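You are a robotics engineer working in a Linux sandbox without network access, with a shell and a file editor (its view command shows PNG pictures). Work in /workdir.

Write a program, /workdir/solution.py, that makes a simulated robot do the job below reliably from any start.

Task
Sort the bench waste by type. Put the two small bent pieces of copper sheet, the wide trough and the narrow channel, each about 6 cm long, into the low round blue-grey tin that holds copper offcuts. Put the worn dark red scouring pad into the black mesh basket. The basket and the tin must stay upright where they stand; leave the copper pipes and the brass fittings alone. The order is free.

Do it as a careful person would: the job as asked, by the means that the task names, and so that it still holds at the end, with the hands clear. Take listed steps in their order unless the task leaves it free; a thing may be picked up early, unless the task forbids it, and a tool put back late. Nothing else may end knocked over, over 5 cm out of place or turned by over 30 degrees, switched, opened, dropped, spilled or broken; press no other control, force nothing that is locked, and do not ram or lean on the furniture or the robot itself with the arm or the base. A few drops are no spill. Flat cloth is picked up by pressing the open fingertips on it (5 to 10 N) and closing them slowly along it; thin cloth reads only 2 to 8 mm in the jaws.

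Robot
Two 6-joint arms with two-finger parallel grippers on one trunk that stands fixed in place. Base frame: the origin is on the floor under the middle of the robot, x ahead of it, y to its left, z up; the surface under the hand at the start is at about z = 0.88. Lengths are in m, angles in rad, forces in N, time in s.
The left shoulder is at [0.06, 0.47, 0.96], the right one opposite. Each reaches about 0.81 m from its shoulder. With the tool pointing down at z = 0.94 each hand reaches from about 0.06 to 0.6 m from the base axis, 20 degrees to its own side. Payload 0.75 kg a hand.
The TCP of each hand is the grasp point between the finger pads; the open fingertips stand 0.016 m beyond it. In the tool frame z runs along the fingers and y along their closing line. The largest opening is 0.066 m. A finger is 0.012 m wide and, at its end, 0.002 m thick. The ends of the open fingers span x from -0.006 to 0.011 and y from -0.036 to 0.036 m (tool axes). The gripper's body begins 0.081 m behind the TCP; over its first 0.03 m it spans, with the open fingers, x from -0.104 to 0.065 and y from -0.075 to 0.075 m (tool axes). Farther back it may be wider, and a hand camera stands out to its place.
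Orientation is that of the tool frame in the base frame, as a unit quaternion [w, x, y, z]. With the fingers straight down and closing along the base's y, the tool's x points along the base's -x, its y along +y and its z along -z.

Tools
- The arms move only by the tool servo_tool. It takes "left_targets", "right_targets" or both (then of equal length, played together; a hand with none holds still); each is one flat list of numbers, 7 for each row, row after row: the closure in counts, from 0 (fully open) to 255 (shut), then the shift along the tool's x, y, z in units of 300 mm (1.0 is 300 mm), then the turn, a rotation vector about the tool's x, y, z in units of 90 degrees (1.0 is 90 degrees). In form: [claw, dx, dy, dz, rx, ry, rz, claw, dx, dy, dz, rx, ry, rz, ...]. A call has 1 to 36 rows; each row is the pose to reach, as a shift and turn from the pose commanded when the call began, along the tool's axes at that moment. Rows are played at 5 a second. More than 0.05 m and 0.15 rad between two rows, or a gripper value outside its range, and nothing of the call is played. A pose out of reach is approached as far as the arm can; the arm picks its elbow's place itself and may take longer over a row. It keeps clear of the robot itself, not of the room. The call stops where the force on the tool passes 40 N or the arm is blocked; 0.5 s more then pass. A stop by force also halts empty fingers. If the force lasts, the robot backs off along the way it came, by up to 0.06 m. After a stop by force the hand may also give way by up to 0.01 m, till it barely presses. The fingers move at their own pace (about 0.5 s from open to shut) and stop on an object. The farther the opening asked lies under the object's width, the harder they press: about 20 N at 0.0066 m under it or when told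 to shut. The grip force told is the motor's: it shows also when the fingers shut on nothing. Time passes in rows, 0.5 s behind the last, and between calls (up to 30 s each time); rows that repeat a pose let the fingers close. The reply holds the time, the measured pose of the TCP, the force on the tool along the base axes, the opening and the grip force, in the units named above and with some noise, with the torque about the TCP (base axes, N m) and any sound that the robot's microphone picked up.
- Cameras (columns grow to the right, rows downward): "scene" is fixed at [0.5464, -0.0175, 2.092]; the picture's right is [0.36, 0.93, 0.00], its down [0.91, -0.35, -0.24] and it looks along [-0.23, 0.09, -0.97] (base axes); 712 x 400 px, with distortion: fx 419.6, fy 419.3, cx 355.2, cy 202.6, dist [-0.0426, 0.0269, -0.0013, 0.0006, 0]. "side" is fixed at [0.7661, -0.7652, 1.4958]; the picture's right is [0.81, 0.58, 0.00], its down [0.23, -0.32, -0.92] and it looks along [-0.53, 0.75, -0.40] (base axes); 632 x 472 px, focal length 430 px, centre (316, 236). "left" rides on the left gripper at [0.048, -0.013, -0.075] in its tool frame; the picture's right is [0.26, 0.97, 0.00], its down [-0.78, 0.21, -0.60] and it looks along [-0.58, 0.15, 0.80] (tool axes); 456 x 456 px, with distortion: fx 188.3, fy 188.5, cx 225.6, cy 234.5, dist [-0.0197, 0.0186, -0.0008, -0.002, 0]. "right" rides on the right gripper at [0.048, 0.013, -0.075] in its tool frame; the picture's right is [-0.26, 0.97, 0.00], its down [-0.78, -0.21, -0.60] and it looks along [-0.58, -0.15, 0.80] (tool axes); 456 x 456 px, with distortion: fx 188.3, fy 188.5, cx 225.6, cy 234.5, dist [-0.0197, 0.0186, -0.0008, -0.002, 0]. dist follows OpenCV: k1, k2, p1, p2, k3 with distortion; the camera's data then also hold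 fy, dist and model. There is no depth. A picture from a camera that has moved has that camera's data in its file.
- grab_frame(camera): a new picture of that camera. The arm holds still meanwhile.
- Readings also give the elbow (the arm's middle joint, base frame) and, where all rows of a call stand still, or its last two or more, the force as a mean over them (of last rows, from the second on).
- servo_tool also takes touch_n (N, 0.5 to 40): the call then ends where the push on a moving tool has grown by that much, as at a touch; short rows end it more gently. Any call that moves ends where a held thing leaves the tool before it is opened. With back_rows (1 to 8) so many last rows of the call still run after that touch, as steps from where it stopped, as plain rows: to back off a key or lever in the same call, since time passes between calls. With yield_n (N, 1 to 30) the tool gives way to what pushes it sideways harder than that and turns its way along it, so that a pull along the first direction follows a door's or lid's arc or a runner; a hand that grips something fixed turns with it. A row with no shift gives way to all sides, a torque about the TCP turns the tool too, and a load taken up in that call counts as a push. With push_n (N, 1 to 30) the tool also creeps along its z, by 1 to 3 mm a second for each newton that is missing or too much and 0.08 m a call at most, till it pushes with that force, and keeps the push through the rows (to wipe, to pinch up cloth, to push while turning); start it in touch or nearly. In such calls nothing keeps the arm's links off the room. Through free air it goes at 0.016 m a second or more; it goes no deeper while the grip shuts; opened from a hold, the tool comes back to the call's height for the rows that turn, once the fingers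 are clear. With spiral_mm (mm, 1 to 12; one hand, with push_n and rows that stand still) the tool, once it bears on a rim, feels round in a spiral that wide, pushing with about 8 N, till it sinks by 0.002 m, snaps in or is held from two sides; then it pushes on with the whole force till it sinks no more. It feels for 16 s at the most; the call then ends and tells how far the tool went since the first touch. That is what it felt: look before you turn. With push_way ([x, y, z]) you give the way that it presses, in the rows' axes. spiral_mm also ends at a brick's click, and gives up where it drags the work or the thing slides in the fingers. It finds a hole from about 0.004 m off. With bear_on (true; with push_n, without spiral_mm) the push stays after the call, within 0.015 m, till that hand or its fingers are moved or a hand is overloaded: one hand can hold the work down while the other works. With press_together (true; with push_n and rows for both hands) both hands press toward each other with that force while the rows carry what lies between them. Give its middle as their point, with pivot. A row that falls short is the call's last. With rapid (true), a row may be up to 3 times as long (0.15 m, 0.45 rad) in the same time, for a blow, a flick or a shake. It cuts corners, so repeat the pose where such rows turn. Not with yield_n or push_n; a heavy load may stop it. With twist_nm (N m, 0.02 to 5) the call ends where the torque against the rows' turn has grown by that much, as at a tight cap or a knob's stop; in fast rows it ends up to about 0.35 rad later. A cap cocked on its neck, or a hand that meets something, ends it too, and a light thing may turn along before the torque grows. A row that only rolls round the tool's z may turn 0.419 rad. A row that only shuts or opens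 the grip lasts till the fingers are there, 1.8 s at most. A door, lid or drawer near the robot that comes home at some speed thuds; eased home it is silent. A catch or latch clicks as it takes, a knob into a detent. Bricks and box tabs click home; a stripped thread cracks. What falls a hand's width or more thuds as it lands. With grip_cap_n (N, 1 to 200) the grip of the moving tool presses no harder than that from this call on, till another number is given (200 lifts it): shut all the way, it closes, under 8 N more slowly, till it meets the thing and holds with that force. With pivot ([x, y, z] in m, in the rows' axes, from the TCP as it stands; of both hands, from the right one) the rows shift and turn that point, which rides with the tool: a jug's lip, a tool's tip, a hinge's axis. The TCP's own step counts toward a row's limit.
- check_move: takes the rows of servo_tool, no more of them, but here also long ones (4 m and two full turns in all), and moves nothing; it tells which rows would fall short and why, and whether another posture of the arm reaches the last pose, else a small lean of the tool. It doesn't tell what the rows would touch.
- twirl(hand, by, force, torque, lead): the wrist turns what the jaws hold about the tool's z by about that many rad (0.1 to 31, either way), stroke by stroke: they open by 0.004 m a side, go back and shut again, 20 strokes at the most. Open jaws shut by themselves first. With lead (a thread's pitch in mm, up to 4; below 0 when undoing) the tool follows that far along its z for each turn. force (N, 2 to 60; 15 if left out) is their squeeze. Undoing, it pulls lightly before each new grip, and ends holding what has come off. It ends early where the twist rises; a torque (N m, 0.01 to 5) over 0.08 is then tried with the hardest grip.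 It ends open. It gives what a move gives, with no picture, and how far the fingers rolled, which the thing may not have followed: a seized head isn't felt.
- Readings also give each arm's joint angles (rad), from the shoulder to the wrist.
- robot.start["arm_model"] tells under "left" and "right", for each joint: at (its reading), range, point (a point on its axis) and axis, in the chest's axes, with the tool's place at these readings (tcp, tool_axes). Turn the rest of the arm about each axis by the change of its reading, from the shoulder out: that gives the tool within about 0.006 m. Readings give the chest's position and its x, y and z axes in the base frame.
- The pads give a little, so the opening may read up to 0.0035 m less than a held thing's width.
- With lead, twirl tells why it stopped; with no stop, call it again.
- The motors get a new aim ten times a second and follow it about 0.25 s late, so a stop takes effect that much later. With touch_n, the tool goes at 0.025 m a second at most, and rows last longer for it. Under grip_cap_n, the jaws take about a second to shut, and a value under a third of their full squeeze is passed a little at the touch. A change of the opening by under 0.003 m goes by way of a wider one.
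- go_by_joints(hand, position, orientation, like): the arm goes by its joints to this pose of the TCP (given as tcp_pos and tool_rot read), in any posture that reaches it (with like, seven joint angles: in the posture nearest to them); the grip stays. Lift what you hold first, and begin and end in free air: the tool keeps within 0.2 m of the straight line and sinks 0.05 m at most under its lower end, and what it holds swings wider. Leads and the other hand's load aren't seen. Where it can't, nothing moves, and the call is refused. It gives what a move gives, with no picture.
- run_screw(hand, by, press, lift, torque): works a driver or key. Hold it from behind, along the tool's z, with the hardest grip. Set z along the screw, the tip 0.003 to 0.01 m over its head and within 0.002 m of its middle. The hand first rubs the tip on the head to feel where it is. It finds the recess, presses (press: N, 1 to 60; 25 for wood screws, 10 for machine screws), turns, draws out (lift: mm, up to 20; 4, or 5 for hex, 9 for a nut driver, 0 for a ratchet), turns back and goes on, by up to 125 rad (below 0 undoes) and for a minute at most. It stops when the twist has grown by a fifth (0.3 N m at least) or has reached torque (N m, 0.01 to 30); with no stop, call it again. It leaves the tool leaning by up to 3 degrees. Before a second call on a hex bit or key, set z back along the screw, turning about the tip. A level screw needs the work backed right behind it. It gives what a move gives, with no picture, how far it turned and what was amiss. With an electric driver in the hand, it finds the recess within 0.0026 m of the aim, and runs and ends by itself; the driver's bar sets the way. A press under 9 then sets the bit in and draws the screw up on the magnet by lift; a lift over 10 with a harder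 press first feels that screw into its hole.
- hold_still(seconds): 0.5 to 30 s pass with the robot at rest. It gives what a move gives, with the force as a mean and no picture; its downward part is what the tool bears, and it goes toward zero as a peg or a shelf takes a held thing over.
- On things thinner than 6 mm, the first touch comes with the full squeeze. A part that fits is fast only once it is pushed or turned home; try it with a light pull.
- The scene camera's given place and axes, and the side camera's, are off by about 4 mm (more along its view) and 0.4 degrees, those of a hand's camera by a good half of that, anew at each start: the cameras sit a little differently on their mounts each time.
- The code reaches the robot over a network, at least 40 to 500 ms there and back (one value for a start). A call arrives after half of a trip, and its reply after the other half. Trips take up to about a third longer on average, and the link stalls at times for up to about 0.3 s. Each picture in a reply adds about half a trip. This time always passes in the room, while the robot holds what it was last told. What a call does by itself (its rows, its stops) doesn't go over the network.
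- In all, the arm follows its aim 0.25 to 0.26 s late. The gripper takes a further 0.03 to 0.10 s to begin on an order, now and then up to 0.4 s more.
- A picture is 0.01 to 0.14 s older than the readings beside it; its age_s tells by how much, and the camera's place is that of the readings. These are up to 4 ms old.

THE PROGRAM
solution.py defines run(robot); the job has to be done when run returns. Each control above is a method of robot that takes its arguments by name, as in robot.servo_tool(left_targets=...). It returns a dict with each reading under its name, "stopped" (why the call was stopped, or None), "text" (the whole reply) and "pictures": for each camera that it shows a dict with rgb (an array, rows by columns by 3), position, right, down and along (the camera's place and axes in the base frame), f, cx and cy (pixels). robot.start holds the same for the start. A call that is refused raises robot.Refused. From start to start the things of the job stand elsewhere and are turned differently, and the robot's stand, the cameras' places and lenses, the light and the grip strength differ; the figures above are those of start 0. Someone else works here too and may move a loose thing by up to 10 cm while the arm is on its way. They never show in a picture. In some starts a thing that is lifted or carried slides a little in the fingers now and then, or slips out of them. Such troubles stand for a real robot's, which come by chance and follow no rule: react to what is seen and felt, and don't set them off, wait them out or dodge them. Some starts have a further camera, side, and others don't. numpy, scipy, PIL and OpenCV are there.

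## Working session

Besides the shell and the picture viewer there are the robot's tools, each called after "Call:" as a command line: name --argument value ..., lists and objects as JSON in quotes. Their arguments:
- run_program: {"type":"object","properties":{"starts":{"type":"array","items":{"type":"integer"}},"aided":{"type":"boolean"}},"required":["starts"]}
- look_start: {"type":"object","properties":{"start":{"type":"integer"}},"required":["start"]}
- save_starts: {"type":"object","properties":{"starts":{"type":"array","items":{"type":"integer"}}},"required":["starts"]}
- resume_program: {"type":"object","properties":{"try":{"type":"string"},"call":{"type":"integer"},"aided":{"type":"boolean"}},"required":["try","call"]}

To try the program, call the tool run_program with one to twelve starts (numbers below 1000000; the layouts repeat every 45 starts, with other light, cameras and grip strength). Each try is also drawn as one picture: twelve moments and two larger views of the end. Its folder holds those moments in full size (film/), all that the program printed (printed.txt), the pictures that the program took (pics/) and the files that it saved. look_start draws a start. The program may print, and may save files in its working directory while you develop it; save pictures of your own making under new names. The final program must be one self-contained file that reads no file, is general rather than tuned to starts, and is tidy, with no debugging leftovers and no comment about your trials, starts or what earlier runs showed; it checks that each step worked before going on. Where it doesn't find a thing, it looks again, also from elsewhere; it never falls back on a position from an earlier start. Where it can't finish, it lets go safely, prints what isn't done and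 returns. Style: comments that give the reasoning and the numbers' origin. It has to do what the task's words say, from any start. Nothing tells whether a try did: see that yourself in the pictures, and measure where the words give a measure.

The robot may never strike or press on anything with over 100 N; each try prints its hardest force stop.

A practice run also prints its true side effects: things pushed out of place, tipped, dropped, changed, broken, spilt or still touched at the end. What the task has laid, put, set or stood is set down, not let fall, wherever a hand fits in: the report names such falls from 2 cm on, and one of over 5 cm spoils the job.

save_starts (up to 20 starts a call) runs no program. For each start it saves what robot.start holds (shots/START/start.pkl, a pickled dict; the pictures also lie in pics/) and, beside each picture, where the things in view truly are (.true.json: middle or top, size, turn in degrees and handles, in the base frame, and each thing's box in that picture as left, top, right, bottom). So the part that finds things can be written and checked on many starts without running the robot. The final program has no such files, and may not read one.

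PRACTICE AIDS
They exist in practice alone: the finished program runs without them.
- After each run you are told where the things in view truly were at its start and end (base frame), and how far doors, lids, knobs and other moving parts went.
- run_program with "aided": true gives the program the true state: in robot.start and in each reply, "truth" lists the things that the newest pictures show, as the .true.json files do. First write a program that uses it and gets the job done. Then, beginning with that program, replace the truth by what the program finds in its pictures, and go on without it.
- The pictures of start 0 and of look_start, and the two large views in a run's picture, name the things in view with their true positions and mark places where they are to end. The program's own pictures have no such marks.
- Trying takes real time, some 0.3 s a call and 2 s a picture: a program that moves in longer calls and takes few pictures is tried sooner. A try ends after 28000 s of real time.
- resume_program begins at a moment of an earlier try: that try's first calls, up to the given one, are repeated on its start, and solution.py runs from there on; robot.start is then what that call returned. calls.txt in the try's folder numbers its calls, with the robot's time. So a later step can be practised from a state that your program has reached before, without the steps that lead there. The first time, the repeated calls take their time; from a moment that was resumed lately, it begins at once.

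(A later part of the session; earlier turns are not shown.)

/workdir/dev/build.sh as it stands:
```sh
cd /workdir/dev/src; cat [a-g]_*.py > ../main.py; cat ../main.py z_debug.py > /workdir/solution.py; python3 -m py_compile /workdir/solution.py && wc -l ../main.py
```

```bash
cd /workdir; sh dev/build.sh; wc -l dev/main.py solution.py; awk 'length>100' dev/main.py | head
```

```text
1236 ../main.py
  1236 dev/main.py
  1320 solution.py
  2556 total
```

```bash
cd /workdir; sed -n 1,420p dev/main.py
```

```text
"""Sort the bench waste: both bent copper pieces into the tin, the scouring pad into the basket.

The job is a loop: survey the bench from above with the arms out of the way, move one thing a
step toward its place, survey again. So a thing that slipped or was moved is simply found anew.
Only the right arm reaches into the tin and only the left into the basket; a thing which that
arm cannot grip where it lies is first slid over the bench under the fingertips.
Lengths are in m and angles in rad, in the base frame unless said otherwise.
"""
from copy import copy
from dataclasses import dataclass, replace

import cv2
import numpy as np
from scipy.spatial.transform import Rotation

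UP = np.array([0.0, 0.0, 1.0])
BENCH = 0.88
RANDOM = np.random.default_rng(0)

# Measured sizes of the things: length, width and height.
SIZES = {"pad": (0.104, 0.072, 0.012), "trough": (0.056, 0.027, 0.010),
         "channel": (0.056, 0.015, 0.008)}
PIECES = ["trough", "channel"]
TIN_RADIUS, TIN_TOP = 0.042, BENCH + 0.045
OFFCUT_TOP = BENCH + 0.011
BASKET_FOOT, BASKET_RIM, BASKET_TOP = 0.105, 0.126, BENCH + 0.29
MOVED = 0.028  # two views of a thing that differ by more show that it has been moved
CLUTTER_HEIGHT = 0.035  # the valves, the tallest things within reach besides tin and basket


class Setback(Exception):
    """A step did not work; the bench is surveyed again."""


@dataclass
class Thing:
    name: str
    centre: np.ndarray  # on the bench's surface
    angle: float        # of its long side
    score: float = 1.0  # how well it matched in the picture, 1 at best

    def beyond(self, points):
        """How far points lie outside its outline."""
        sides = (points - self.centre) @ level(self.angle + np.array([0, np.pi / 2])).T
        return (abs(sides) - np.array(SIZES[self.name][:2]) / 2).max(-1)


def ramp(value, low, high):
    return np.clip((value - low) / (high - low), 0.0, 1.0)


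def level(angle):
    """Level unit vectors at these headings."""
    return np.stack([np.cos(angle), np.sin(angle), np.zeros_like(angle)], -1)


def apart(a, b):
    """Level distance."""
    return np.hypot(a[..., 0] - b[..., 0], a[..., 1] - b[..., 1])


def combinations(*choices):
    return [grid.ravel() for grid in np.meshgrid(*choices, indexing="ij")]


# ---------------------------------------------------------------------------------- seeing

def project(picture, points):
    """Pixel columns and rows of points; -1 for those far outside the field of view."""
    ray = points - np.asarray(picture["position"])
    depth = np.maximum(ray @ picture["along"], 1e-6)
    x, y = ray @ picture["right"] / depth, ray @ picture["down"] / depth
    k1, k2, p1, p2, k3 = picture.get("dist", np.zeros(5))
    r2 = np.minimum(x * x + y * y, 3.0)  # beyond 60 degrees the lens model is void
    gain = 1 + k1 * r2 + k2 * r2 ** 2 + k3 * r2 ** 3
    u = x * gain + 2 * p1 * x * y + p2 * (r2 + 2 * x * x)
    v = y * gain + 2 * p2 * x * y + p1 * (r2 + 2 * y * y)
    column = np.where(r2 < 3.0, picture["f"] * u + picture["cx"], -1)
    row = np.where(r2 < 3.0, picture.get("fy", picture["f"]) * v + picture["cy"], -1)
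    return column.astype(np.float32), row.astype(np.float32)


def tints(rgb):
    """Warmth (log red/blue), redness (log red/green) and brightness.

    Ratios hardly change with the light; the 8 counts added calm the grain in dark places.
    """
    log = np.log(rgb.astype(np.float32) + 8)
    return log[..., 0] - log[..., 2], log[..., 0] - log[..., 1], rgb.max(-1).astype(np.float32)


class View:
    """A picture redrawn to scale on a plane, with maps (0 to 1) of what each cell looks like.

    With the colour cast taken out, the blue bench has a warmth of -0.2 (in a sheen) to -0.7,
    grey has 0 and copper 0.2 to 0.45. Copper's redness is under 0.35, the pad's over 0.6.
    """

    def __init__(self, picture, middle, half, step, axes=np.eye(3)):
        self.step = step
        u, v = self.cells(half)
        self.points = middle + u[..., None] * axes[:, 0] + v[..., None] * axes[:, 1]
        image = np.ascontiguousarray(picture["rgb"])
        column, row = project(picture, self.points)
        self.seen = ((column >= 0) & (column <= image.shape[1] - 1)
                     & (row >= 0) & (row <= image.shape[0] - 1))
        warmth, redness, self.light = tints(cv2.remap(image, column, row, cv2.INTER_LINEAR))

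        # The robot is dark grey and shows in every picture, which gives the cast.
        all_warmth, all_redness, all_light = tints(image[::3, ::3])
        grey = (abs(all_warmth) < 0.2) & (abs(all_redness) < 0.13) & (all_light < 125)
        if grey.any():
            warmth -= np.median(all_warmth[grey])
            redness -= np.median(all_redness[grey])

        # The sheen varies over the bench, so each cell is compared with the blue around it.
        blue = self.seen & (warmth < -0.15)
        weight = self.blur(blue, 0.04) + 0.01
        bench_warmth = (self.blur(warmth * blue, 0.04) - 0.004) / weight
        shade = self.light * weight / (self.blur(self.light * blue, 0.04) + 1.5)
        self.foreign = np.where(self.seen, np.maximum(ramp(1 - warmth / bench_warmth, 0.25, 0.7),
                                                      1 - ramp(shade, 0.25, 0.4)), 1.0)
        self.red = ramp(redness, 0.35, 0.55) * self.seen
        self.warm = (ramp(warmth, 0.0, 0.14) * ramp(redness, 0.02, 0.1) * ramp(self.light, 25, 45)
                     * self.seen)
        self.copper = self.warm * ramp(shade, 0.45, 0.75) * (1 - ramp(redness, 0.42, 0.55))
        self.dark = (self.foreign * (1 - ramp(warmth, 0.1, 0.2)) * (1 - ramp(shade, 0.7, 0.9))
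                     * self.seen)

    def cells(self, half):
        rows, columns = np.ceil(np.broadcast_to(half, 2) / self.step)
        return np.mgrid[-rows:rows + 1, -columns:columns + 1] * self.step

    def blur(self, values, sigma):
        return cv2.GaussianBlur(values.astype(np.float32), (0, 0), sigma / self.step)

    @staticmethod
    def mean(values, stencil):
        """The mean of the values under the stencil, for every place of the stencil."""
        padded = np.pad(values.astype(np.float32), len(stencil) // 2, "edge")
        return cv2.matchTemplate(padded, np.float32(stencil / stencil.sum()), cv2.TM_CCORR)

    def fit(self, inside, outside, depth, a, b):
        """How well a shape is filled with `inside` while a 1 cm band round it lacks `outside`.

        depth is the distance beyond its outline; a and b tell its four sides apart. The worst
        side counts extra, so that the end of a handle or a plate's corner does not pass.
        """
        band = (depth > 0.002) & (depth < 0.012)
        sides = [self.mean(outside, band & side) for side in (a > abs(b), -a > abs(b),
                                                              b > abs(a), -b > abs(a))]
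        filled = self.mean(inside, ramp(-depth, -self.step / 2, self.step / 2))
        return filled - 0.6 * np.mean(sides, 0) - 0.4 * np.max(sides, 0)

    def discs(self, inside, outside, radius):
        u, v = self.cells(radius + 0.012)
        return self.fit(inside, outside, np.hypot(u, v) - radius, u, v)

    def rectangles(self, inside, outside, name, angles):
        """For every cell, the best score of that thing's outline and the angle it has then."""
        length, width = SIZES[name][:2]
        u, v = self.cells(np.hypot(length, width) / 2 + 0.017)
        scores = []
        for angle in angles:
            a, b = u * np.cos(angle) + v * np.sin(angle), v * np.cos(angle) - u * np.sin(angle)
            depth = np.maximum(abs(a) - length / 2, abs(b) - width / 2)
            scores.append(self.fit(inside, outside, depth, a / length, b / width))
        return np.max(scores, 0), angles[np.argmax(scores, 0)]

    def peak(self, score, allowed=True):
        """The best cell; the blur finds the middle of a flat top."""
        smooth = np.where(allowed, self.blur(score, 0.002), -np.inf)
        return np.unravel_index(np.argmax(smooth), smooth.shape)

    def on_bench(self, cell):
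        return np.append(self.points[cell][:2], BENCH)

    def pieces(self, allowed, outside):
        """The two best matches of a copper piece, the better one first."""
        inside = np.minimum(self.foreign * self.seen, 2 * self.blur(self.copper, 0.003))
        angles = np.radians(np.arange(0, 180, 10 if self.step > 0.002 else 5))
        fits = {name: self.rectangles(inside, outside, name, angles) for name in PIECES}
        things = []
        for _ in PIECES:
            matches = []
            for name, (score, angle) in fits.items():
                cell = self.peak(score, allowed)
                matches.append(Thing(name, self.on_bench(cell), angle[cell], score[cell]))
            things.append(max(matches, key=lambda thing: thing.score))
            allowed = allowed & (things[-1].beyond(self.points) > 0.008)
        return things

    def pads(self, allowed):
        """The red patch most like the pad in size and squareness, in a list of one or none."""
        things = []
        for outline in cv2.findContours(np.uint8(self.blur(self.red, 0.002) > 0.6),
                                        cv2.RETR_EXTERNAL, cv2.CHAIN_APPROX_SIMPLE)[0]:
            box = cv2.boxPoints(cv2.minAreaRect(outline))[:, ::-1]  # as rows and columns
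            cell = tuple(np.clip(np.rint(box.mean(0)).astype(int), 0, np.array(allowed.shape) - 1))
            short, long = sorted(np.diff(box[:3], axis=0) * self.step, key=np.linalg.norm)
            size = np.linalg.norm([long, short], axis=1) + self.step
            if allowed[cell] and size[1] > 0.03:
                filled = cv2.contourArea(outline) * self.step ** 2 / size.prod()
                score = filled * (1 - 0.6 * abs(np.log(size / SIZES["pad"][:2])).sum())
                angle = np.arctan2(long[1], long[0])
                things.append(Thing("pad", self.on_bench(cell), angle, score))
        return sorted(things, key=lambda thing: thing.score)[-1:]


def whole_bench(picture, height):
    """All that the two arms can reach, in cells about as fine as the overhead camera's pixels."""
    return View(picture, np.array([0.48, 0.05, height]), (0.36, 0.7), 0.0025)


def find_basket(picture, last=None):
    """The mesh is hard to see, but its floor is a dark disc and its rim a thin dark ring.

    Either alone can be faint; together they score over 0.45, and anything else under 0.25.
    Given its last place, the basket is taken to be there still unless another fits clearly better.
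    """
    foot, rim = [whole_bench(picture, height) if last is None
                 else View(picture, np.append(last[:2], height), 0.27, 0.0025)
                 for height in (BENCH + 0.017, BASKET_TOP)]
    disc = foot.discs(np.maximum(foot.dark, foot.red), foot.foreign, BASKET_FOOT + 0.003)
    lines = ramp(cv2.morphologyEx(np.log(rim.light + 8), cv2.MORPH_BLACKHAT, np.ones((7, 7))),
                 0.07, 0.3)
    off = abs(np.hypot(*rim.cells(BASKET_RIM + 0.016)) - BASKET_RIM)
    ring = rim.mean(lines, off < 0.003) - rim.mean(lines, abs(off - 0.011) < 0.003)
    score = (disc + cv2.dilate(ring, np.ones((3, 3)))) / 2
    if last is None:
        cell = foot.peak(score)
    else:
        cell = foot.peak(score, apart(foot.points, last) < 0.125)
        if score[cell] < max(score[apart(foot.points, last) < 0.012].max() + 0.08, 0.25):
            return last, score[cell]
    return foot.on_bench(cell), score[cell]


def find_tin(picture):
    """From afar the tin is a grey disc with some copper in it."""
    view = whole_bench(picture, TIN_TOP)
    offcuts = view.mean(view.copper, np.hypot(*view.cells(TIN_RADIUS)) < 0.8 * TIN_RADIUS)
    score = view.discs(view.foreign * (1 - view.red) * view.seen, view.foreign, TIN_RADIUS)
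    score -= 0.3 * (1 - ramp(offcuts, 0.0, 0.05))
    cell = view.peak(score)
    return view.on_bench(cell), score[cell]


def tin_below(picture, tin, tip):
    """From the hand over it, the tin is a grey disc with a dark inner wall on the blue bench.

    The fingers fill the picture below their tips; that part and all copper are left out.
    """
    view = View(picture, tin + (TIN_TOP - BENCH) * UP, 0.16, 0.0015)
    clear = ((project(picture, view.points)[1] < project(picture, tip)[1])
             * view.seen * (1 - view.copper))
    depth = np.hypot(*view.cells(TIN_RADIUS + 0.01)) - TIN_RADIUS

    def share(values, stencil):
        return view.mean(values * clear, stencil) / np.maximum(view.mean(clear, stencil), 0.4)

    score = (share(view.dark, abs(depth + 0.006) < 0.003) + share(view.foreign, depth < 0)
             + share(2 - view.dark - view.foreign, abs(depth - 0.006) < 0.004)) / 2 - 1
    cell = view.peak(score)
    return view.on_bench(cell), score[cell]


def near_corner(picture, pad, near):
    """The pad, shifted so that its corner by that point lies just where the picture has it.

    From low down its far parts are too foreshortened to fit the whole outline.
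    """
    inward = level(pad.angle + np.array([0, np.pi / 2]))
    inward *= np.sign(inward @ (pad.centre - near))[:, None]
    corner = pad.centre - np.array(SIZES["pad"][:2]) / 2 @ inward
    view = View(picture, corner, 0.06, 0.001)
    cells = (view.points[view.blur(view.red, 0.001) > 0.4] - corner) @ inward.T
    cells = cells[cells.max(1) < 0.035]
    if len(cells) < 300:  # a quarter of what the corner fills
        raise Setback("the pad's corner is not where it was")
    return replace(pad, centre=pad.centre + (np.percentile(cells, 2, axis=0) - 0.001) @ inward)


def in_hand(picture, tip, tool):
    """Whether copper or red shows at the fingertips, and how far to their side its middle is."""
    view = View(picture, tip, 0.03, 0.001, tool)
    x, y = view.cells(0.03)
    across = view.warm * (abs(x - 0.004) < 0.008)
    # The fingers hide half of this disc; a held thing fills 0.13 of it or more.
    filled = np.maximum(view.warm, view.red)[np.hypot(x - 0.006, y) < 0.016].mean()
    return filled > 0.1, (across * y).sum() / (across.sum() + 1)


# ------------------------------------------------------------------------- the arms' geometry
# From robot.start["arm_model"]. Joint angles q: waist, shoulder, elbow, forearm roll, wrist
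# pitch, wrist roll. All functions take whole arrays of postures.

SHOULDERS = {"left": np.array([0.06, 0.47, 0.96]), "right": np.array([0.06, -0.47, 0.96])}
UPPER_ARM, FOREARM, HAND = 0.30585, 0.3, 0.19974  # the last from the wrist to the TCP
UPPER_ARM_BEND = 0.19595
JOINT_LOW = np.array([-3.05, -1.82, 0.035, -3.05, 0.1, -3.05])  # wrist pitch 0 is singular
JOINT_HIGH = np.array([3.05, 1.22, 3.1, 3.05, 2.2, 3.05])
WRIST_TO_TOOL = np.array([[0.0, 0, 1], [0, 1, 0], [-1, 0, 0]])
TIP = np.array([0.0025, 0.0, 0.016])  # the middle between the fingertips, in tool axes
FULL_GAP = 0.066


def turn(axis, angle):
    """Rotation matrices about x, y or z (axis 0, 1, 2)."""
    i, j = (axis + 1) % 3, (axis + 2) % 3
    matrix = np.zeros(np.shape(angle) + (3, 3))
    matrix[..., axis, axis] = 1
    matrix[..., i, i] = matrix[..., j, j] = np.cos(angle)
    matrix[..., j, i], matrix[..., i, j] = np.sin(angle), -np.sin(angle)
    return matrix


def tool_axes(heading, tilt):
    """Fingers leaning from straight down toward the heading, closing on a level line across it."""
    return turn(2, heading) @ turn(1, -np.asarray(tilt)) @ np.diag([-1.0, 1.0, -1.0])


def bearing(hand, point):
    return np.arctan2(point[..., 1] - SHOULDERS[hand][1], point[..., 0] - SHOULDERS[hand][0])


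def links(hand, q):
    """Elbow, wrist and TCP, and the axes of the forearm and of the tool."""
    waist = turn(2, q[..., 0])
    elbow = SHOULDERS[hand] + UPPER_ARM * (waist @ turn(1, q[..., 1] + UPPER_ARM_BEND))[..., 2]
    forearm = waist @ turn(1, q[..., 1] + q[..., 2] - np.pi / 2)
    wrist = elbow + FOREARM * forearm[..., 0]
    tool = forearm @ turn(0, q[..., 3]) @ turn(1, q[..., 4]) @ turn(0, q[..., 5]) @ WRIST_TO_TOOL
    return elbow, wrist, wrist + HAND * tool[..., 2], forearm, tool


def tool_pose(hand, q):
    _, _, tcp, _, tool = links(hand, q)
    return tcp, tool


def tip_at(hand, q):
    tcp, tool = tool_pose(hand, q)
    return tcp + tool @ TIP


def posture(hand, tip, tool):
    """The elbow-up joint angles that put the fingertips there; NaN where out of reach."""
    x, y, z = np.moveaxis(tip - tool @ (TIP + HAND * UP) - SHOULDERS[hand], -1, 0)
    span = np.sqrt(x * x + y * y + z * z)
    with np.errstate(invalid="ignore"):
        rise = np.arccos((UPPER_ARM ** 2 + span ** 2 - FOREARM ** 2) / (2 * UPPER_ARM * span))
        bend = np.arccos((span ** 2 - UPPER_ARM ** 2 - FOREARM ** 2) / (2 * UPPER_ARM * FOREARM))
    waist = np.arctan2(y, x)
    lean = np.pi / 2 - np.arcsin(z / span) - rise
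    forearm = turn(2, waist) @ turn(1, lean + bend - np.pi / 2)
    w = np.swapaxes(forearm, -1, -2) @ tool @ WRIST_TO_TOOL.T
    return np.stack([waist, lean - UPPER_ARM_BEND, bend + UPPER_ARM_BEND,
                     np.arctan2(w[..., 1, 0], -w[..., 2, 0]),
                     np.arccos(np.clip(w[..., 0, 0], -1, 1)),
                     np.arctan2(w[..., 0, 1], w[..., 0, 2])], -1)


def effort(q, other):
    """The distance between postures, each joint weighted by how far it swings the arm."""
    return np.linalg.norm((q - other) * [1.0, 1.0, 0.7, 0.3, 0.4, 0.2], axis=-1)


def raised(hand, q, height):
    """The posture lifted by the shoulder alone.

    The other joints then rest in their friction, so the hand comes down where it went up.
    """
    return q - np.eye(6)[1] * height / apart(tool_pose(hand, q)[0], SHOULDERS[hand])


def overlooking(hand, q, height):
    """The posture raised for a look at where its fingertips were.

    Leaning by over 25 degrees, the hand's camera would look past that place, so the hand first
    rights itself about the wrist.
    """
    _, wrist, _, _, tool = links(hand, q)
    excess = max(np.arccos(-tool[2, 2]) - np.radians(25), 0) * (tool[2, 0] < 0)
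    righted = tool @ turn(1, excess)
    tip = wrist + righted @ (TIP + HAND * UP)
    return raised(hand, posture(hand, tip, righted), height + (tip_at(hand, q) - tip)[2])


def parked(hand, outward=0.45):
    """Leaning back with the fingertips over the basket's height, out of the camera's way."""
    return np.array([outward if hand == "left" else -outward, -0.6, 1.6, 0.0, 1.55, 0.0])


# The arm as balls (x, y, z, radius), close enough together that the rim cannot pass between.
FOREARM_BALLS = np.array([(x, y, 0, 0.024) for x in (0, 0.04) for y in (-0.023, 0.023)]
                         + [(x, 0, 0, 0.016) for x in (0.08, 0.11, 0.14, 0.17)]
                         + [(x, 0, 0, 0.026) for x in (0.2, 0.225, 0.25, 0.275, 0.3)])
GRIPPER_BALLS = np.array(
    [(0, 0, z, 0.032) for z in (-0.18, -0.155, -0.13)]
    + [(x, y, z, 0) for x in (-0.025, 0.025) for y in (-0.075, -0.05, 0.05, 0.075)
       for z in (-0.081, -0.111)]                                            # the fingers' rail
    + [(x, y, z, 0) for x in (-0.104, -0.08, -0.055) for y in (-0.021, 0.021)
       for z in (-0.09, -0.115, -0.14)]                                      # the bracket
    + [(x, y, z, 0) for x, z in ((0.065, -0.081), (0.045, -0.07)) for y in (-0.026, 0.026)])
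# Each finger is a pyramid that widens by 0.3 (x, both ways) and 0.4 (outward) of its height.
FINGER_BALLS = np.array([(TIP[0] + x, side * y, TIP[2] - h, 0) for h in (0, 0.015, 0.035, 0.06)
                         for x, y in ((-0.006 - 0.3 * h, 1e-4), (0.006 + 0.3 * h, 1e-4),
                                      (0, 0.002 + 0.4 * h)) for side in (-1, 1)])
# Bunched in the jaws, the pad sticks out up to 0.07 m, most of it away from the camera.
PAD_BALLS = np.array(
    [(x, side * y, TIP[2] + z, 0.006) for side in (-1, 1)
     for x, y, z in ((-0.055, 0.01, 0.045), (-0.015, 0.04, 0.065), (0.045, 0.035, 0))])


# -------------------------------------------------------------------------------- planning
# Every choice is the cheapest of many candidates. Costs are 0 when easy and 1 at the limit.

def tight(clearance, least, ample):
    return np.maximum((ample - clearance) / (ample - least), 0) ** 3
```

```bash
cd /workdir; sed -n 420,830p dev/main.py
```

```text
    return np.maximum((ample - clearance) / (ample - least), 0) ** 3


class Room:
    """What the arms must keep clear of, from one overhead picture."""

    def __init__(self, picture, tried):
        self.tried = tried  # postures in which a hand has come down before
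        self.basket = self.tin = None
        self.things = []
        self.picture = picture
        self.camera = np.asarray(picture["position"])
        self.view = view = whole_bench(picture, BENCH + 0.006)
        _, labels, stats, _ = cv2.connectedComponentsWithStats(np.uint8(view.foreign < 0.3))
        top = np.zeros(labels.shape, np.uint8)
        if len(stats) > 1:
            largest = np.uint8(labels == 1 + np.argmax(stats[1:, cv2.CC_STAT_AREA]))
            cv2.fillConvexPoly(top, cv2.convexHull(cv2.findNonZero(largest)), 1)
        self.inland = cv2.distanceTransform(top, cv2.DIST_L2, 5) * view.step  # from its edge
        self.heights = np.zeros(labels.shape)
        self.corner = view.points[0, 0]

    def as_seen(self, thing, seen):
        """The room where a hand has it, given one thing as seen from overhead and from that hand.

        The two views differ by up to 0.02 m, for the thing's neighbours just as for the thing.
        """
        room, shift = copy(self), seen.centre - thing.centre
        if np.linalg.norm(shift) < MOVED:
            room.basket, room.tin, room.corner = shift + [self.basket, self.tin, self.corner]
        return room

    def focus(self, target):
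        """Maps the height of whatever else lies on the bench, 6 mm wider than it is seen."""
        points = self.view.points
        clutter = (self.view.foreign > 0.6) & (self.inland > 0.01)
        clutter &= apart(points, self.tin) > TIN_RADIUS + 0.02
        for share in np.linspace(0, 1, 7):  # the basket leans away from the camera in the map
            height = share * (BASKET_TOP - BENCH)
            scale = (self.camera[2] - BENCH) / (self.camera[2] - BENCH - height)
            radius = BASKET_FOOT + share * (BASKET_RIM - BASKET_FOOT) + 0.015
            middle = self.camera + scale * (self.basket - self.camera)
            clutter &= apart(points, middle) > scale * radius
        clutter = cv2.morphologyEx(np.uint8(clutter), cv2.MORPH_OPEN, np.ones((2, 2)))
        heights = CLUTTER_HEIGHT * clutter
        for thing in self.things:
            heights[thing.beyond(points) < 0.01] = 0
        for thing in self.things:
            if thing is not target:
                heights[thing.beyond(points) < 0] = SIZES[thing.name][2]
        self.heights = cv2.dilate(heights, cv2.getStructuringElement(cv2.MORPH_ELLIPSE, (5, 5)))

    def at(self, chart, points):
        cell = np.rint((points[..., :2] - self.corner[:2]) / self.view.step).astype(int)
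        return chart[np.clip(cell[..., 0], 0, chart.shape[0] - 1),
                     np.clip(cell[..., 1], 0, chart.shape[1] - 1)]

    def staleness(self, q):
        """A thing that is still where a hand came down calls for another way of coming down."""
        return sum(0.15 * np.exp(-(np.nan_to_num(effort(q, old)) / 0.12) ** 2)
                   for old in self.tried)

    def strain(self, hand, q, gap, airborne=False, pad=False, in_basket=False):
        """The cost of postures: nearness to things, to the joints' ends and to full stretch."""
        cost = np.full(q.shape[:-1], np.inf)
        valid = ((q > JOINT_LOW) & (q < JOINT_HIGH)).all(-1)
        gap, q = np.broadcast_to(gap, cost.shape)[valid], q[valid]
        elbow, wrist, tcp, forearm, tool = links(hand, q)
        shoulder = SHOULDERS[hand]

        def placed(balls, origin, axes):
            return origin[:, None] + balls[:, :3] @ np.swapaxes(axes, 1, 2)

        fingers = placed(FINGER_BALLS, tcp, tool) + (
            np.sign(FINGER_BALLS[:, 1:2]) * (tool[:, None, :, 1] * gap[:, None, None] / 2))
        upper_arm = shoulder + np.array([[0.6], [0.75], [0.9]]) * (elbow - shoulder)[:, None]
        parts = [(placed(GRIPPER_BALLS, tcp, tool), GRIPPER_BALLS[:, 3]),
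                 (placed(FOREARM_BALLS, elbow, forearm), FOREARM_BALLS[:, 3]),
                 (upper_arm, [0.035] * 3), (fingers, FINGER_BALLS[:, 3])]
        if pad:  # it may also swing down in the grip
            parts += [(placed(PAD_BALLS, tcp, tool), PAD_BALLS[:, 3]),
                      (tcp[:, None] - 0.1 * UP, [0])]
        points = np.concatenate([part for part, _ in parts], 1).astype(np.float32)
        radii = np.concatenate([part for _, part in parts]).astype(np.float32)
        z = points[..., 2]

        wall = apart(points, self.basket) - (
            BASKET_FOOT + (BASKET_RIM - BASKET_FOOT) * ramp(z, BENCH, BASKET_TOP))
        if in_basket:
            wall = abs(wall)
        wall, above = wall - 0.004, z - BASKET_TOP  # the rim's tube is 8 mm thick
        basket = outside_corner(wall, above) - radii
        if not in_basket:  # a brush low down cannot tip it, so there a gap of 0 is the limit
            basket += np.maximum(0.05 - basket, 0) * 0.24 * (1 - ramp(z, BENCH + 0.05, BENCH + 0.2))
        tin = outside_corner(apart(points, self.tin) - TIN_RADIUS, z - TIN_TOP) - radii
        underside = z - radii - BENCH
        heights = self.at(self.heights, points)
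        # The hand may truly lean 0.1 rad from its reading, which is 0.01 m at its body; the
        # wrist is 0.015 m off. Near full stretch (0.606 m) friction reads as a stopping force.
        # A far reach can only miss, so it does not rule a posture out as soon as the rest.
        reach = (tight(underside[:, :len(GRIPPER_BALLS)].min(1), 0.008, 0.025)
                 + tight(-np.linalg.norm(wrist - shoulder, axis=1), -0.594, -0.54))
        total = (tight(basket.min(1), 0.012, 0.05) + tight(tin.min(1), 0.006, 0.03)
                 + np.minimum(reach, 0.6 + 0.3 * reach)
                 + tight(np.minimum(q - JOINT_LOW, JOINT_HIGH - q).min(1), 0.03, 0.25)
                 # On the waist's axis the wrist would leave the waist's angle undefined.
                 + tight(((wrist - shoulder) * level(q[:, 0])).sum(1), 0.07, 0.13)
                 + tight(np.linalg.norm(tcp - shoulder, axis=1), 0.15, 0.22)
                 # Clutter's height is a guess and a light touch does no harm: it never forbids.
                 + 0.5 * ramp(np.where(heights > 0, heights - underside, -1).max(1), -0.003, 0.012))
        if airborne:
            total += tight(fingers[..., 2].min(1) - BENCH, 0.01, 0.06)
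        if pad:  # should it slip, it is to land on the bench
            total += 0.3 * (1 - ramp(self.at(self.inland, tcp + 0.04 * tool[..., 2]), 0, 0.1))
        cost[valid] = total
        return cost


def outside_corner(beside, above):
    """Signed distance from an upright cylinder, given those from its wall and its top."""
    return (np.hypot(np.maximum(beside, 0), np.maximum(above, 0))
            + np.minimum(np.maximum(beside, above), 0))


def plan_route(room, hand, start, goal, gap, pad):
    """Postures to pass through: straight on if that is free, else two bred by trial and error."""
    def strains(vias):
        ends = np.ones((len(vias), 1, 1))
        knots = np.concatenate([ends * start, vias, ends * goal], 1)
        share = np.linspace(0, 1, 14)[:, None]
        q = knots[:, :-1, None] * (1 - share) + knots[:, 1:, None] * share
        return (np.minimum(room.strain(hand, q, gap, airborne=True, pad=pad), 500),
                effort(knots[:, 1:], knots[:, :-1]))

    straight = start + np.array([[1 / 3], [2 / 3]]) * (goal - start)
    strain = strains(straight[None])[0].ravel()
    unavoidable = max(strain[0], strain[-1])
    if strain.max() < unavoidable + 0.05:
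        return [goal]
    tucked = np.array([start, goal])
    tucked[:, [1, 2, 4]] = parked(hand)[[1, 2, 4]]
    lifted = np.array([raised(hand, start, 0.25), raised(hand, goal, 0.25)])
    best = np.array([straight, tucked, lifted, (tucked + lifted) / 2])
    for spread in (0.4, 0.3, 0.2, 0.15, 0.1, 0.05):
        vias = np.concatenate([best, RANDOM.normal(np.resize(best, (60, 2, 6)), spread)])
        strain, lengths = strains(vias)
        order = np.argsort((lengths * (1 + 6 * strain.mean(2))).sum(1) + 3 * strain.max((1, 2)))
        best = vias[order[:6]]
    if strain[order[0]].max() > max(unavoidable, 1) + 0.5:
        raise Setback(f"no clear way for the {hand} arm")
    return [*best[0], goal]


@dataclass
class Touch:
    """Where a hand is to come down: to grip a thing, or to slide it along a way."""
    hand: str
    cost: float
    q: np.ndarray
    gap: float
    side: int = 0  # in a grip of the pad, which way along the tool's y the outer finger lies
    way: np.ndarray = None


def carrier(name):
    return "left" if name == "pad" else "right"


def touching(hand, point, heading, tilt):
    """The posture in which the fingers meet that point.

    Leaning, the 12 mm wide fingertips meet things with their lower edge, short of their middle.
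    """
    lean = np.sin(tilt)[..., None]
    return posture(hand, point + 0.006 * abs(lean) * UP + 0.01 * lean * level(heading),
                   tool_axes(heading, tilt))


def grips(room, name, centres, angles):
    """Cost, posture, opening and side of the ways to grip a thing, for each of these places."""
    hand, (length, width, _) = carrier(name), SIZES[name]
    if name == "pad":
        # The pad is wider than the jaws, and fingers on top of it only skid. So one finger
        # stands 0.016 m beside an edge and the other on top. They stay 0.022 m from the near end,
        # so that the rest hangs down to the basket's floor, which the hand cannot reach.
        edge, side, skew, tilt = combinations(np.arange(4), [-1, 1], np.radians([-12, 0, 12]),
                                              np.radians([20, 30, 38, 45, 50]))
        outward = angles[:, None] + edge * np.pi / 2
        forward = outward - side * np.pi / 2
        across, along = np.where(edge % 2, [[width], [length]], [[length], [width]])[..., None] / 2
        beside = (centres[:, None] + (across + 0.016) * level(outward)
                  - (along - 0.022) * level(forward))
        heading, gap = forward + skew, np.full(skew.shape, FULL_GAP)
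        inward = -side[:, None] * level(heading + np.pi / 2)
        tips = beside + FULL_GAP / 2 * inward
        cost = 0.1 * (skew / np.radians(12)) ** 2 + 0.3 * abs(np.radians(42) - tilt)
        # The hand ends up by the inner finger, and needs room there too.
        shut = room.strain(hand, touching(hand, beside + 0.06 * inward, heading, tilt), 0.01)
    else:
        # Across its width. Leaning lengthens the reach; a piece met askew turns into the jaws.
        flip, skew, tilt = combinations([0, np.pi], np.radians(np.arange(-40, 41, 10)),
                                        np.radians([-35, -25, -12, 0, 12, 22, 30, 37, 44, 50]))
        heading = angles[:, None] + flip + skew
        tips = centres[:, None] + np.zeros((len(skew), 1))
        # The two pieces can be taken for each other, so the jaws open for the wider one.
        gap = np.minimum(SIZES["trough"][1] / np.cos(skew) + 0.012 * abs(np.tan(skew)) + 0.024,
                         FULL_GAP)
        cost = 0.5 * abs(skew / np.radians(40)) ** 2.5 + 0.12 * tilt ** 2 + 0.05 * (tilt < 0)
        side, shut = np.zeros(len(skew), int), 0
    q = touching(hand, tips, heading, tilt)
    strain = np.maximum(room.strain(hand, q, gap), shut)
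    return cost + strain + tight(room.at(room.inland, tips), 0.005, 0.05), q, gap, side


def choose(room, cost, q, near):
    """The index and cost of the best of these postures to come down in; infinite if none will do.

    With near, the hand is already there: postures close to it are preferred, and the limit is a
    little wider, so that a small correction does not overturn the plan.
    """
    cost = np.where(cost < (1.3 if near is None else 1.6), cost + room.staleness(q), np.inf)
    bias = 0 if near is None else 0.5 * np.nan_to_num(effort(q, near))
    best = np.unravel_index(np.argmin(cost + bias), cost.shape)
    return best, cost[best]


def plan_grip(room, thing, near=None):
    costs, q, gap, side = grips(room, thing.name, thing.centre[None], np.array([thing.angle]))
    best, cost = choose(room, costs[0], q[0], near)
    return Touch(carrier(thing.name), cost, q[0][best], gap[best], side[best])


def plan_slide(room, thing, hands, near=None):
    """The best way to slide a thing to where its carrier grips it easily.

    Two fingertips on the pad also turn it; a piece under the shut tips keeps its angle.
    """
    length, width, height = SIZES[thing.name]
    pad = thing.name == "pad"
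    steps = np.arange(-0.3, 0.301, 0.025)
    dx, dy, twist = combinations(steps, steps, np.radians([-40, -20, 0, 20, 40] if pad else [0]))
    moves = np.stack([dx, dy, 0 * dx], -1)
    share = np.linspace(0, 1, 13)
    centres = thing.centre + moves[:, None] * share[:, None]
    a, b = combinations(np.linspace(-0.5, 0.5, 5) * length, np.linspace(-0.5, 0.5, 3) * width)
    outline = centres[:, :, None] + np.stack([a, b, 0 * a], -1) @ turn(
        2, -thing.angle - twist[:, None] * share)
    blocked = ((room.at(room.heights, outline) > 0) | (room.at(room.inland, outline) == 0)
               | (apart(outline, room.tin) < TIN_RADIUS + 0.012)
               | (apart(outline, room.basket) < BASKET_FOOT + 0.015)).sum(2)
    cost = (0.2 + 0.6 * np.hypot(dx, dy) + 0.05 * abs(twist)
            + 0.15 * (blocked.max(1) - blocked[:, 0] + blocked[:, -1])
            + 0.15 * (1 - ramp(room.at(room.inland, centres[:, -1]), 0.03, 0.12)))
    free = np.flatnonzero((cost < 0.8) & (np.hypot(dx, dy) > 0.01))
    gripping = grips(room, thing.name, centres[free, -1], thing.angle + twist[free])[0]
    cost = cost[free] + gripping.min(1)
    goals, cost = free[np.argsort(cost)[:120]], np.sort(cost)[:120]

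    # Pressed near its leading edge a piece would roll away, so the fingers go 6 mm farther back,
    # and leaning ones up to 12 mm, so that their slanting underside hooks it. At the very end of
    # their reach they lean all the way and make do with less.
    back = -moves[goals, None, None] / np.hypot(dx, dy)[goals, None, None, None]
    swing, kind = combinations(np.radians(np.arange(-75, 76, 25)), np.arange(8))
    tilt, short = np.radians([0, 20, 33, 43, 50, 55, 55, 55])[kind], 0.008 * np.maximum(kind - 5, 0)
    offset = height * UP if pad else (0.006 + 0.008 * np.sin(tilt) - short)[:, None, None] * back
    gap = 0.035 if pad else 0.003
    best = Touch(hands[0], np.inf, None, gap)
    for hand in hands if len(goals) else []:
        heading = bearing(hand, thing.centre) + swing[:, None] + twist[goals, None, None] * share
        ways = touching(hand, centres[goals, None] + offset, heading, tilt[:, None])
        strain = room.strain(hand, ways[:, :, ::4], gap).max(2)
        smooth = (abs(np.diff(ways, axis=2)) < 0.5).all((2, 3))  # else a joint would wrap round
        totals = np.where(smooth & (strain < 1.3),
                          cost[:, None] + 0.4 * strain + 0.03 * tilt + 5 * short, np.inf)
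        choice, total = choose(room, totals, ways[:, :, 0], near)
        if total < best.cost:
            best = Touch(hand, total, ways[choice][0], gap, way=ways[choice])
    return best


def plan_descent(room, hand):
    """Postures from over the basket down into it, as deep as is safe and useful.

    Over the rim the hand can only lean far outward, and it has to right itself while the
    forearm comes down over the rim. For each height, dynamic programming picks the fingertips'
    offset from the middle and their tilt.
    """
    heading = bearing(hand, room.basket)
    offset, tilt = combinations(np.arange(-0.07, 0.051, 0.01), np.radians(np.arange(-20, 76, 5)))
    heights = np.append(np.arange(BASKET_TOP + 0.13, 1.03, -0.02), np.arange(1.025, 0.97, -0.01))
    tips = room.basket + offset[:, None] * level(heading) + (heights - BENCH)[:, None, None] * UP
    q = posture(hand, tips, tool_axes(heading, tilt))
    strain = room.strain(hand, q, 0.01, pad=True, in_basket=True)
    change = ((offset - offset[:, None]) / 0.025) ** 2 + ((tilt - tilt[:, None]) / 0.2) ** 2
    ways, totals = np.arange(len(tilt))[:, None], strain[0] ** 2
    deepest = None
    for row in range(1, len(heights)):
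        onward = totals + np.where(change < 1.5, 0.02 * change, np.inf)
        ways = np.column_stack([ways[onward.argmin(1)], np.arange(len(tilt))])
        totals = onward.min(1) + strain[row] ** 2
        way = np.arange(row + 1), ways[np.argmin(totals + 0.3 * tilt ** 2)]
        # The pad hangs 0.07 m down. Tight places are accepted only to get it well under the rim.
        if heights[row] < BASKET_TOP and strain[way].max() < (1.2 if heights[row] > 1.06 else 0.6):
            deepest = q[way]
    if deepest is None:
        raise Setback("the hand does not fit into the basket")
    return deepest


# ---------------------------------------------------------------------------------- moving

class Stopped(Setback):
    """The robot ended a move early."""


def reachable(postures):
    if not np.isfinite(postures).all():
        raise Stopped("out of reach")
    return np.array(postures)


def subdivide(hand, knots, step):
    """Postures along the knots, within that step and 0.1 rad of each other at the tool."""
    path = []
    for before, q in zip(reachable(knots), knots[1:]):
        tcp, tool = tool_pose(hand, np.linspace(before, q, 9))
        angles = Rotation.from_matrix(np.swapaxes(tool[:-1], 1, 2) @ tool[1:]).magnitude()
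        shifts = np.linalg.norm(np.diff(tcp, axis=0), axis=1)
        size = 8 * max(shifts.max() / step, angles.max() / 0.1)
        path += list(np.linspace(before, q, max(1, int(np.ceil(size))) + 1)[1:])
    return path


class Arm:
    """One arm, steered by its joints with their friction allowed for.

    A joint moves only once its aim leads it by enough to overcome its friction, so every move
    adds that lead in the joint's direction of travel.
    """

    def __init__(self, robot, hand):
        self.robot, self.hand = robot, hand
        self.opening = FULL_GAP
        self.read(robot.start)
        self.aim = self.q.copy()

    def read(self, reply):
        # The third of the seven readings is a dummy; the left arm's are mirrored.
        mirror = -1 if self.hand == "left" else 1
        angles = np.delete(reply[f"{self.hand}_joint angles"], 2)
        self.q = angles * [mirror, 1, 1, mirror, 1, mirror]
        self.tool = Rotation.from_quat(np.roll(reply[f"{self.hand}_tool_rot"], -1)).as_matrix()
        self.tip = np.array(reply[f"{self.hand}_tcp_pos"]) + self.tool @ TIP
        self.gap = reply[f"{self.hand}_finger_gap"]

    def look(self):
        return self.robot.grab_frame(camera=self.hand)["pictures"][self.hand]

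    def leads(self, q):
        """The measured leads for turning down and up; the shoulder's grows with its load."""
        load = np.array([apart(point, SHOULDERS[self.hand]) for point in links(self.hand, q)[:3]])
        return (-np.array([0.003, 0.002 + load @ [0.049, 0.048, 0.02], 0.013, 0.004, 0.011, 0.005]),
                np.array([0.003, 0.002, 0.010, 0.004, 0.004, 0.005]))

    def send(self, aims, openings, press=0):
        """One servo call through these aims of the joints and openings of the jaws."""
        origin, axes = tool_pose(self.hand, self.aim)
        options = {"push_n": press, "push_way": (-UP @ axes).tolist()} if press else {}
        tcp, tool = tool_pose(self.hand, reachable(aims))
        rows = np.column_stack([np.rint(255 * (1 - np.clip(openings, 0, FULL_GAP) / FULL_GAP)),
                                (tcp - origin) @ axes / 0.3,
                                Rotation.from_matrix(axes.T @ tool).as_rotvec() / (np.pi / 2)])
        options[f"{self.hand}_targets"] = rows.ravel().tolist()
        try:
            reply = self.robot.servo_tool(**options)
        except self.robot.Refused as refusal:
            raise Stopped(f"move refused: {refusal}")
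        self.read(reply)
        self.aim, self.opening = np.array(aims[-1]), openings[-1]
        if reply["stopped"] or "out of reach" in reply["text"]:
            self.aim = self.q.copy()  # the robot now holds the place it has got to
            raise Stopped(reply["stopped"] or "out of reach")

    def follow(self, knots, step=0.035, opening=None, press=0):
        """Moves through the postures, bearing down with so many newtons meanwhile."""
        opening = self.opening if opening is None else opening
        start = before = self.q
        lead, aims = self.aim - self.q, [self.aim]
        for q in subdivide(self.hand, [self.q, *knots], step):
            down, up = self.leads(q)
            # The lead swings over within the first 0.006 rad of a joint's travel.
            share = 1 - np.exp(-abs(q - before) / 0.006)
            lead = lead + share * (np.where(q > before, up, down) - lead)
            aims.append(q + lead)
            before = q
        aims = subdivide(self.hand, aims, 0.042)
        for first in range(0, len(aims), 24):  # 24 rows of 0.1 rad stay short of half a turn
            part = aims[first:first + 24]
            self.send(part, [opening] * len(part), press)
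        # Rows are relative, so the aim is reckoned from the readings and no error piles up.
        self.aim = self.q + np.where(abs(self.q - start) > 0.015, lead,
                                     np.clip(self.aim - self.q, down, up))

    def go(self, knots, **how):
        """Follows through free air, where a stop by force is a joint's friction: it goes on."""
        for _ in range(3):
            try:
                return self.follow(knots, **how)
            except Stopped as stop:
                if "force" not in str(stop):
                    raise
```

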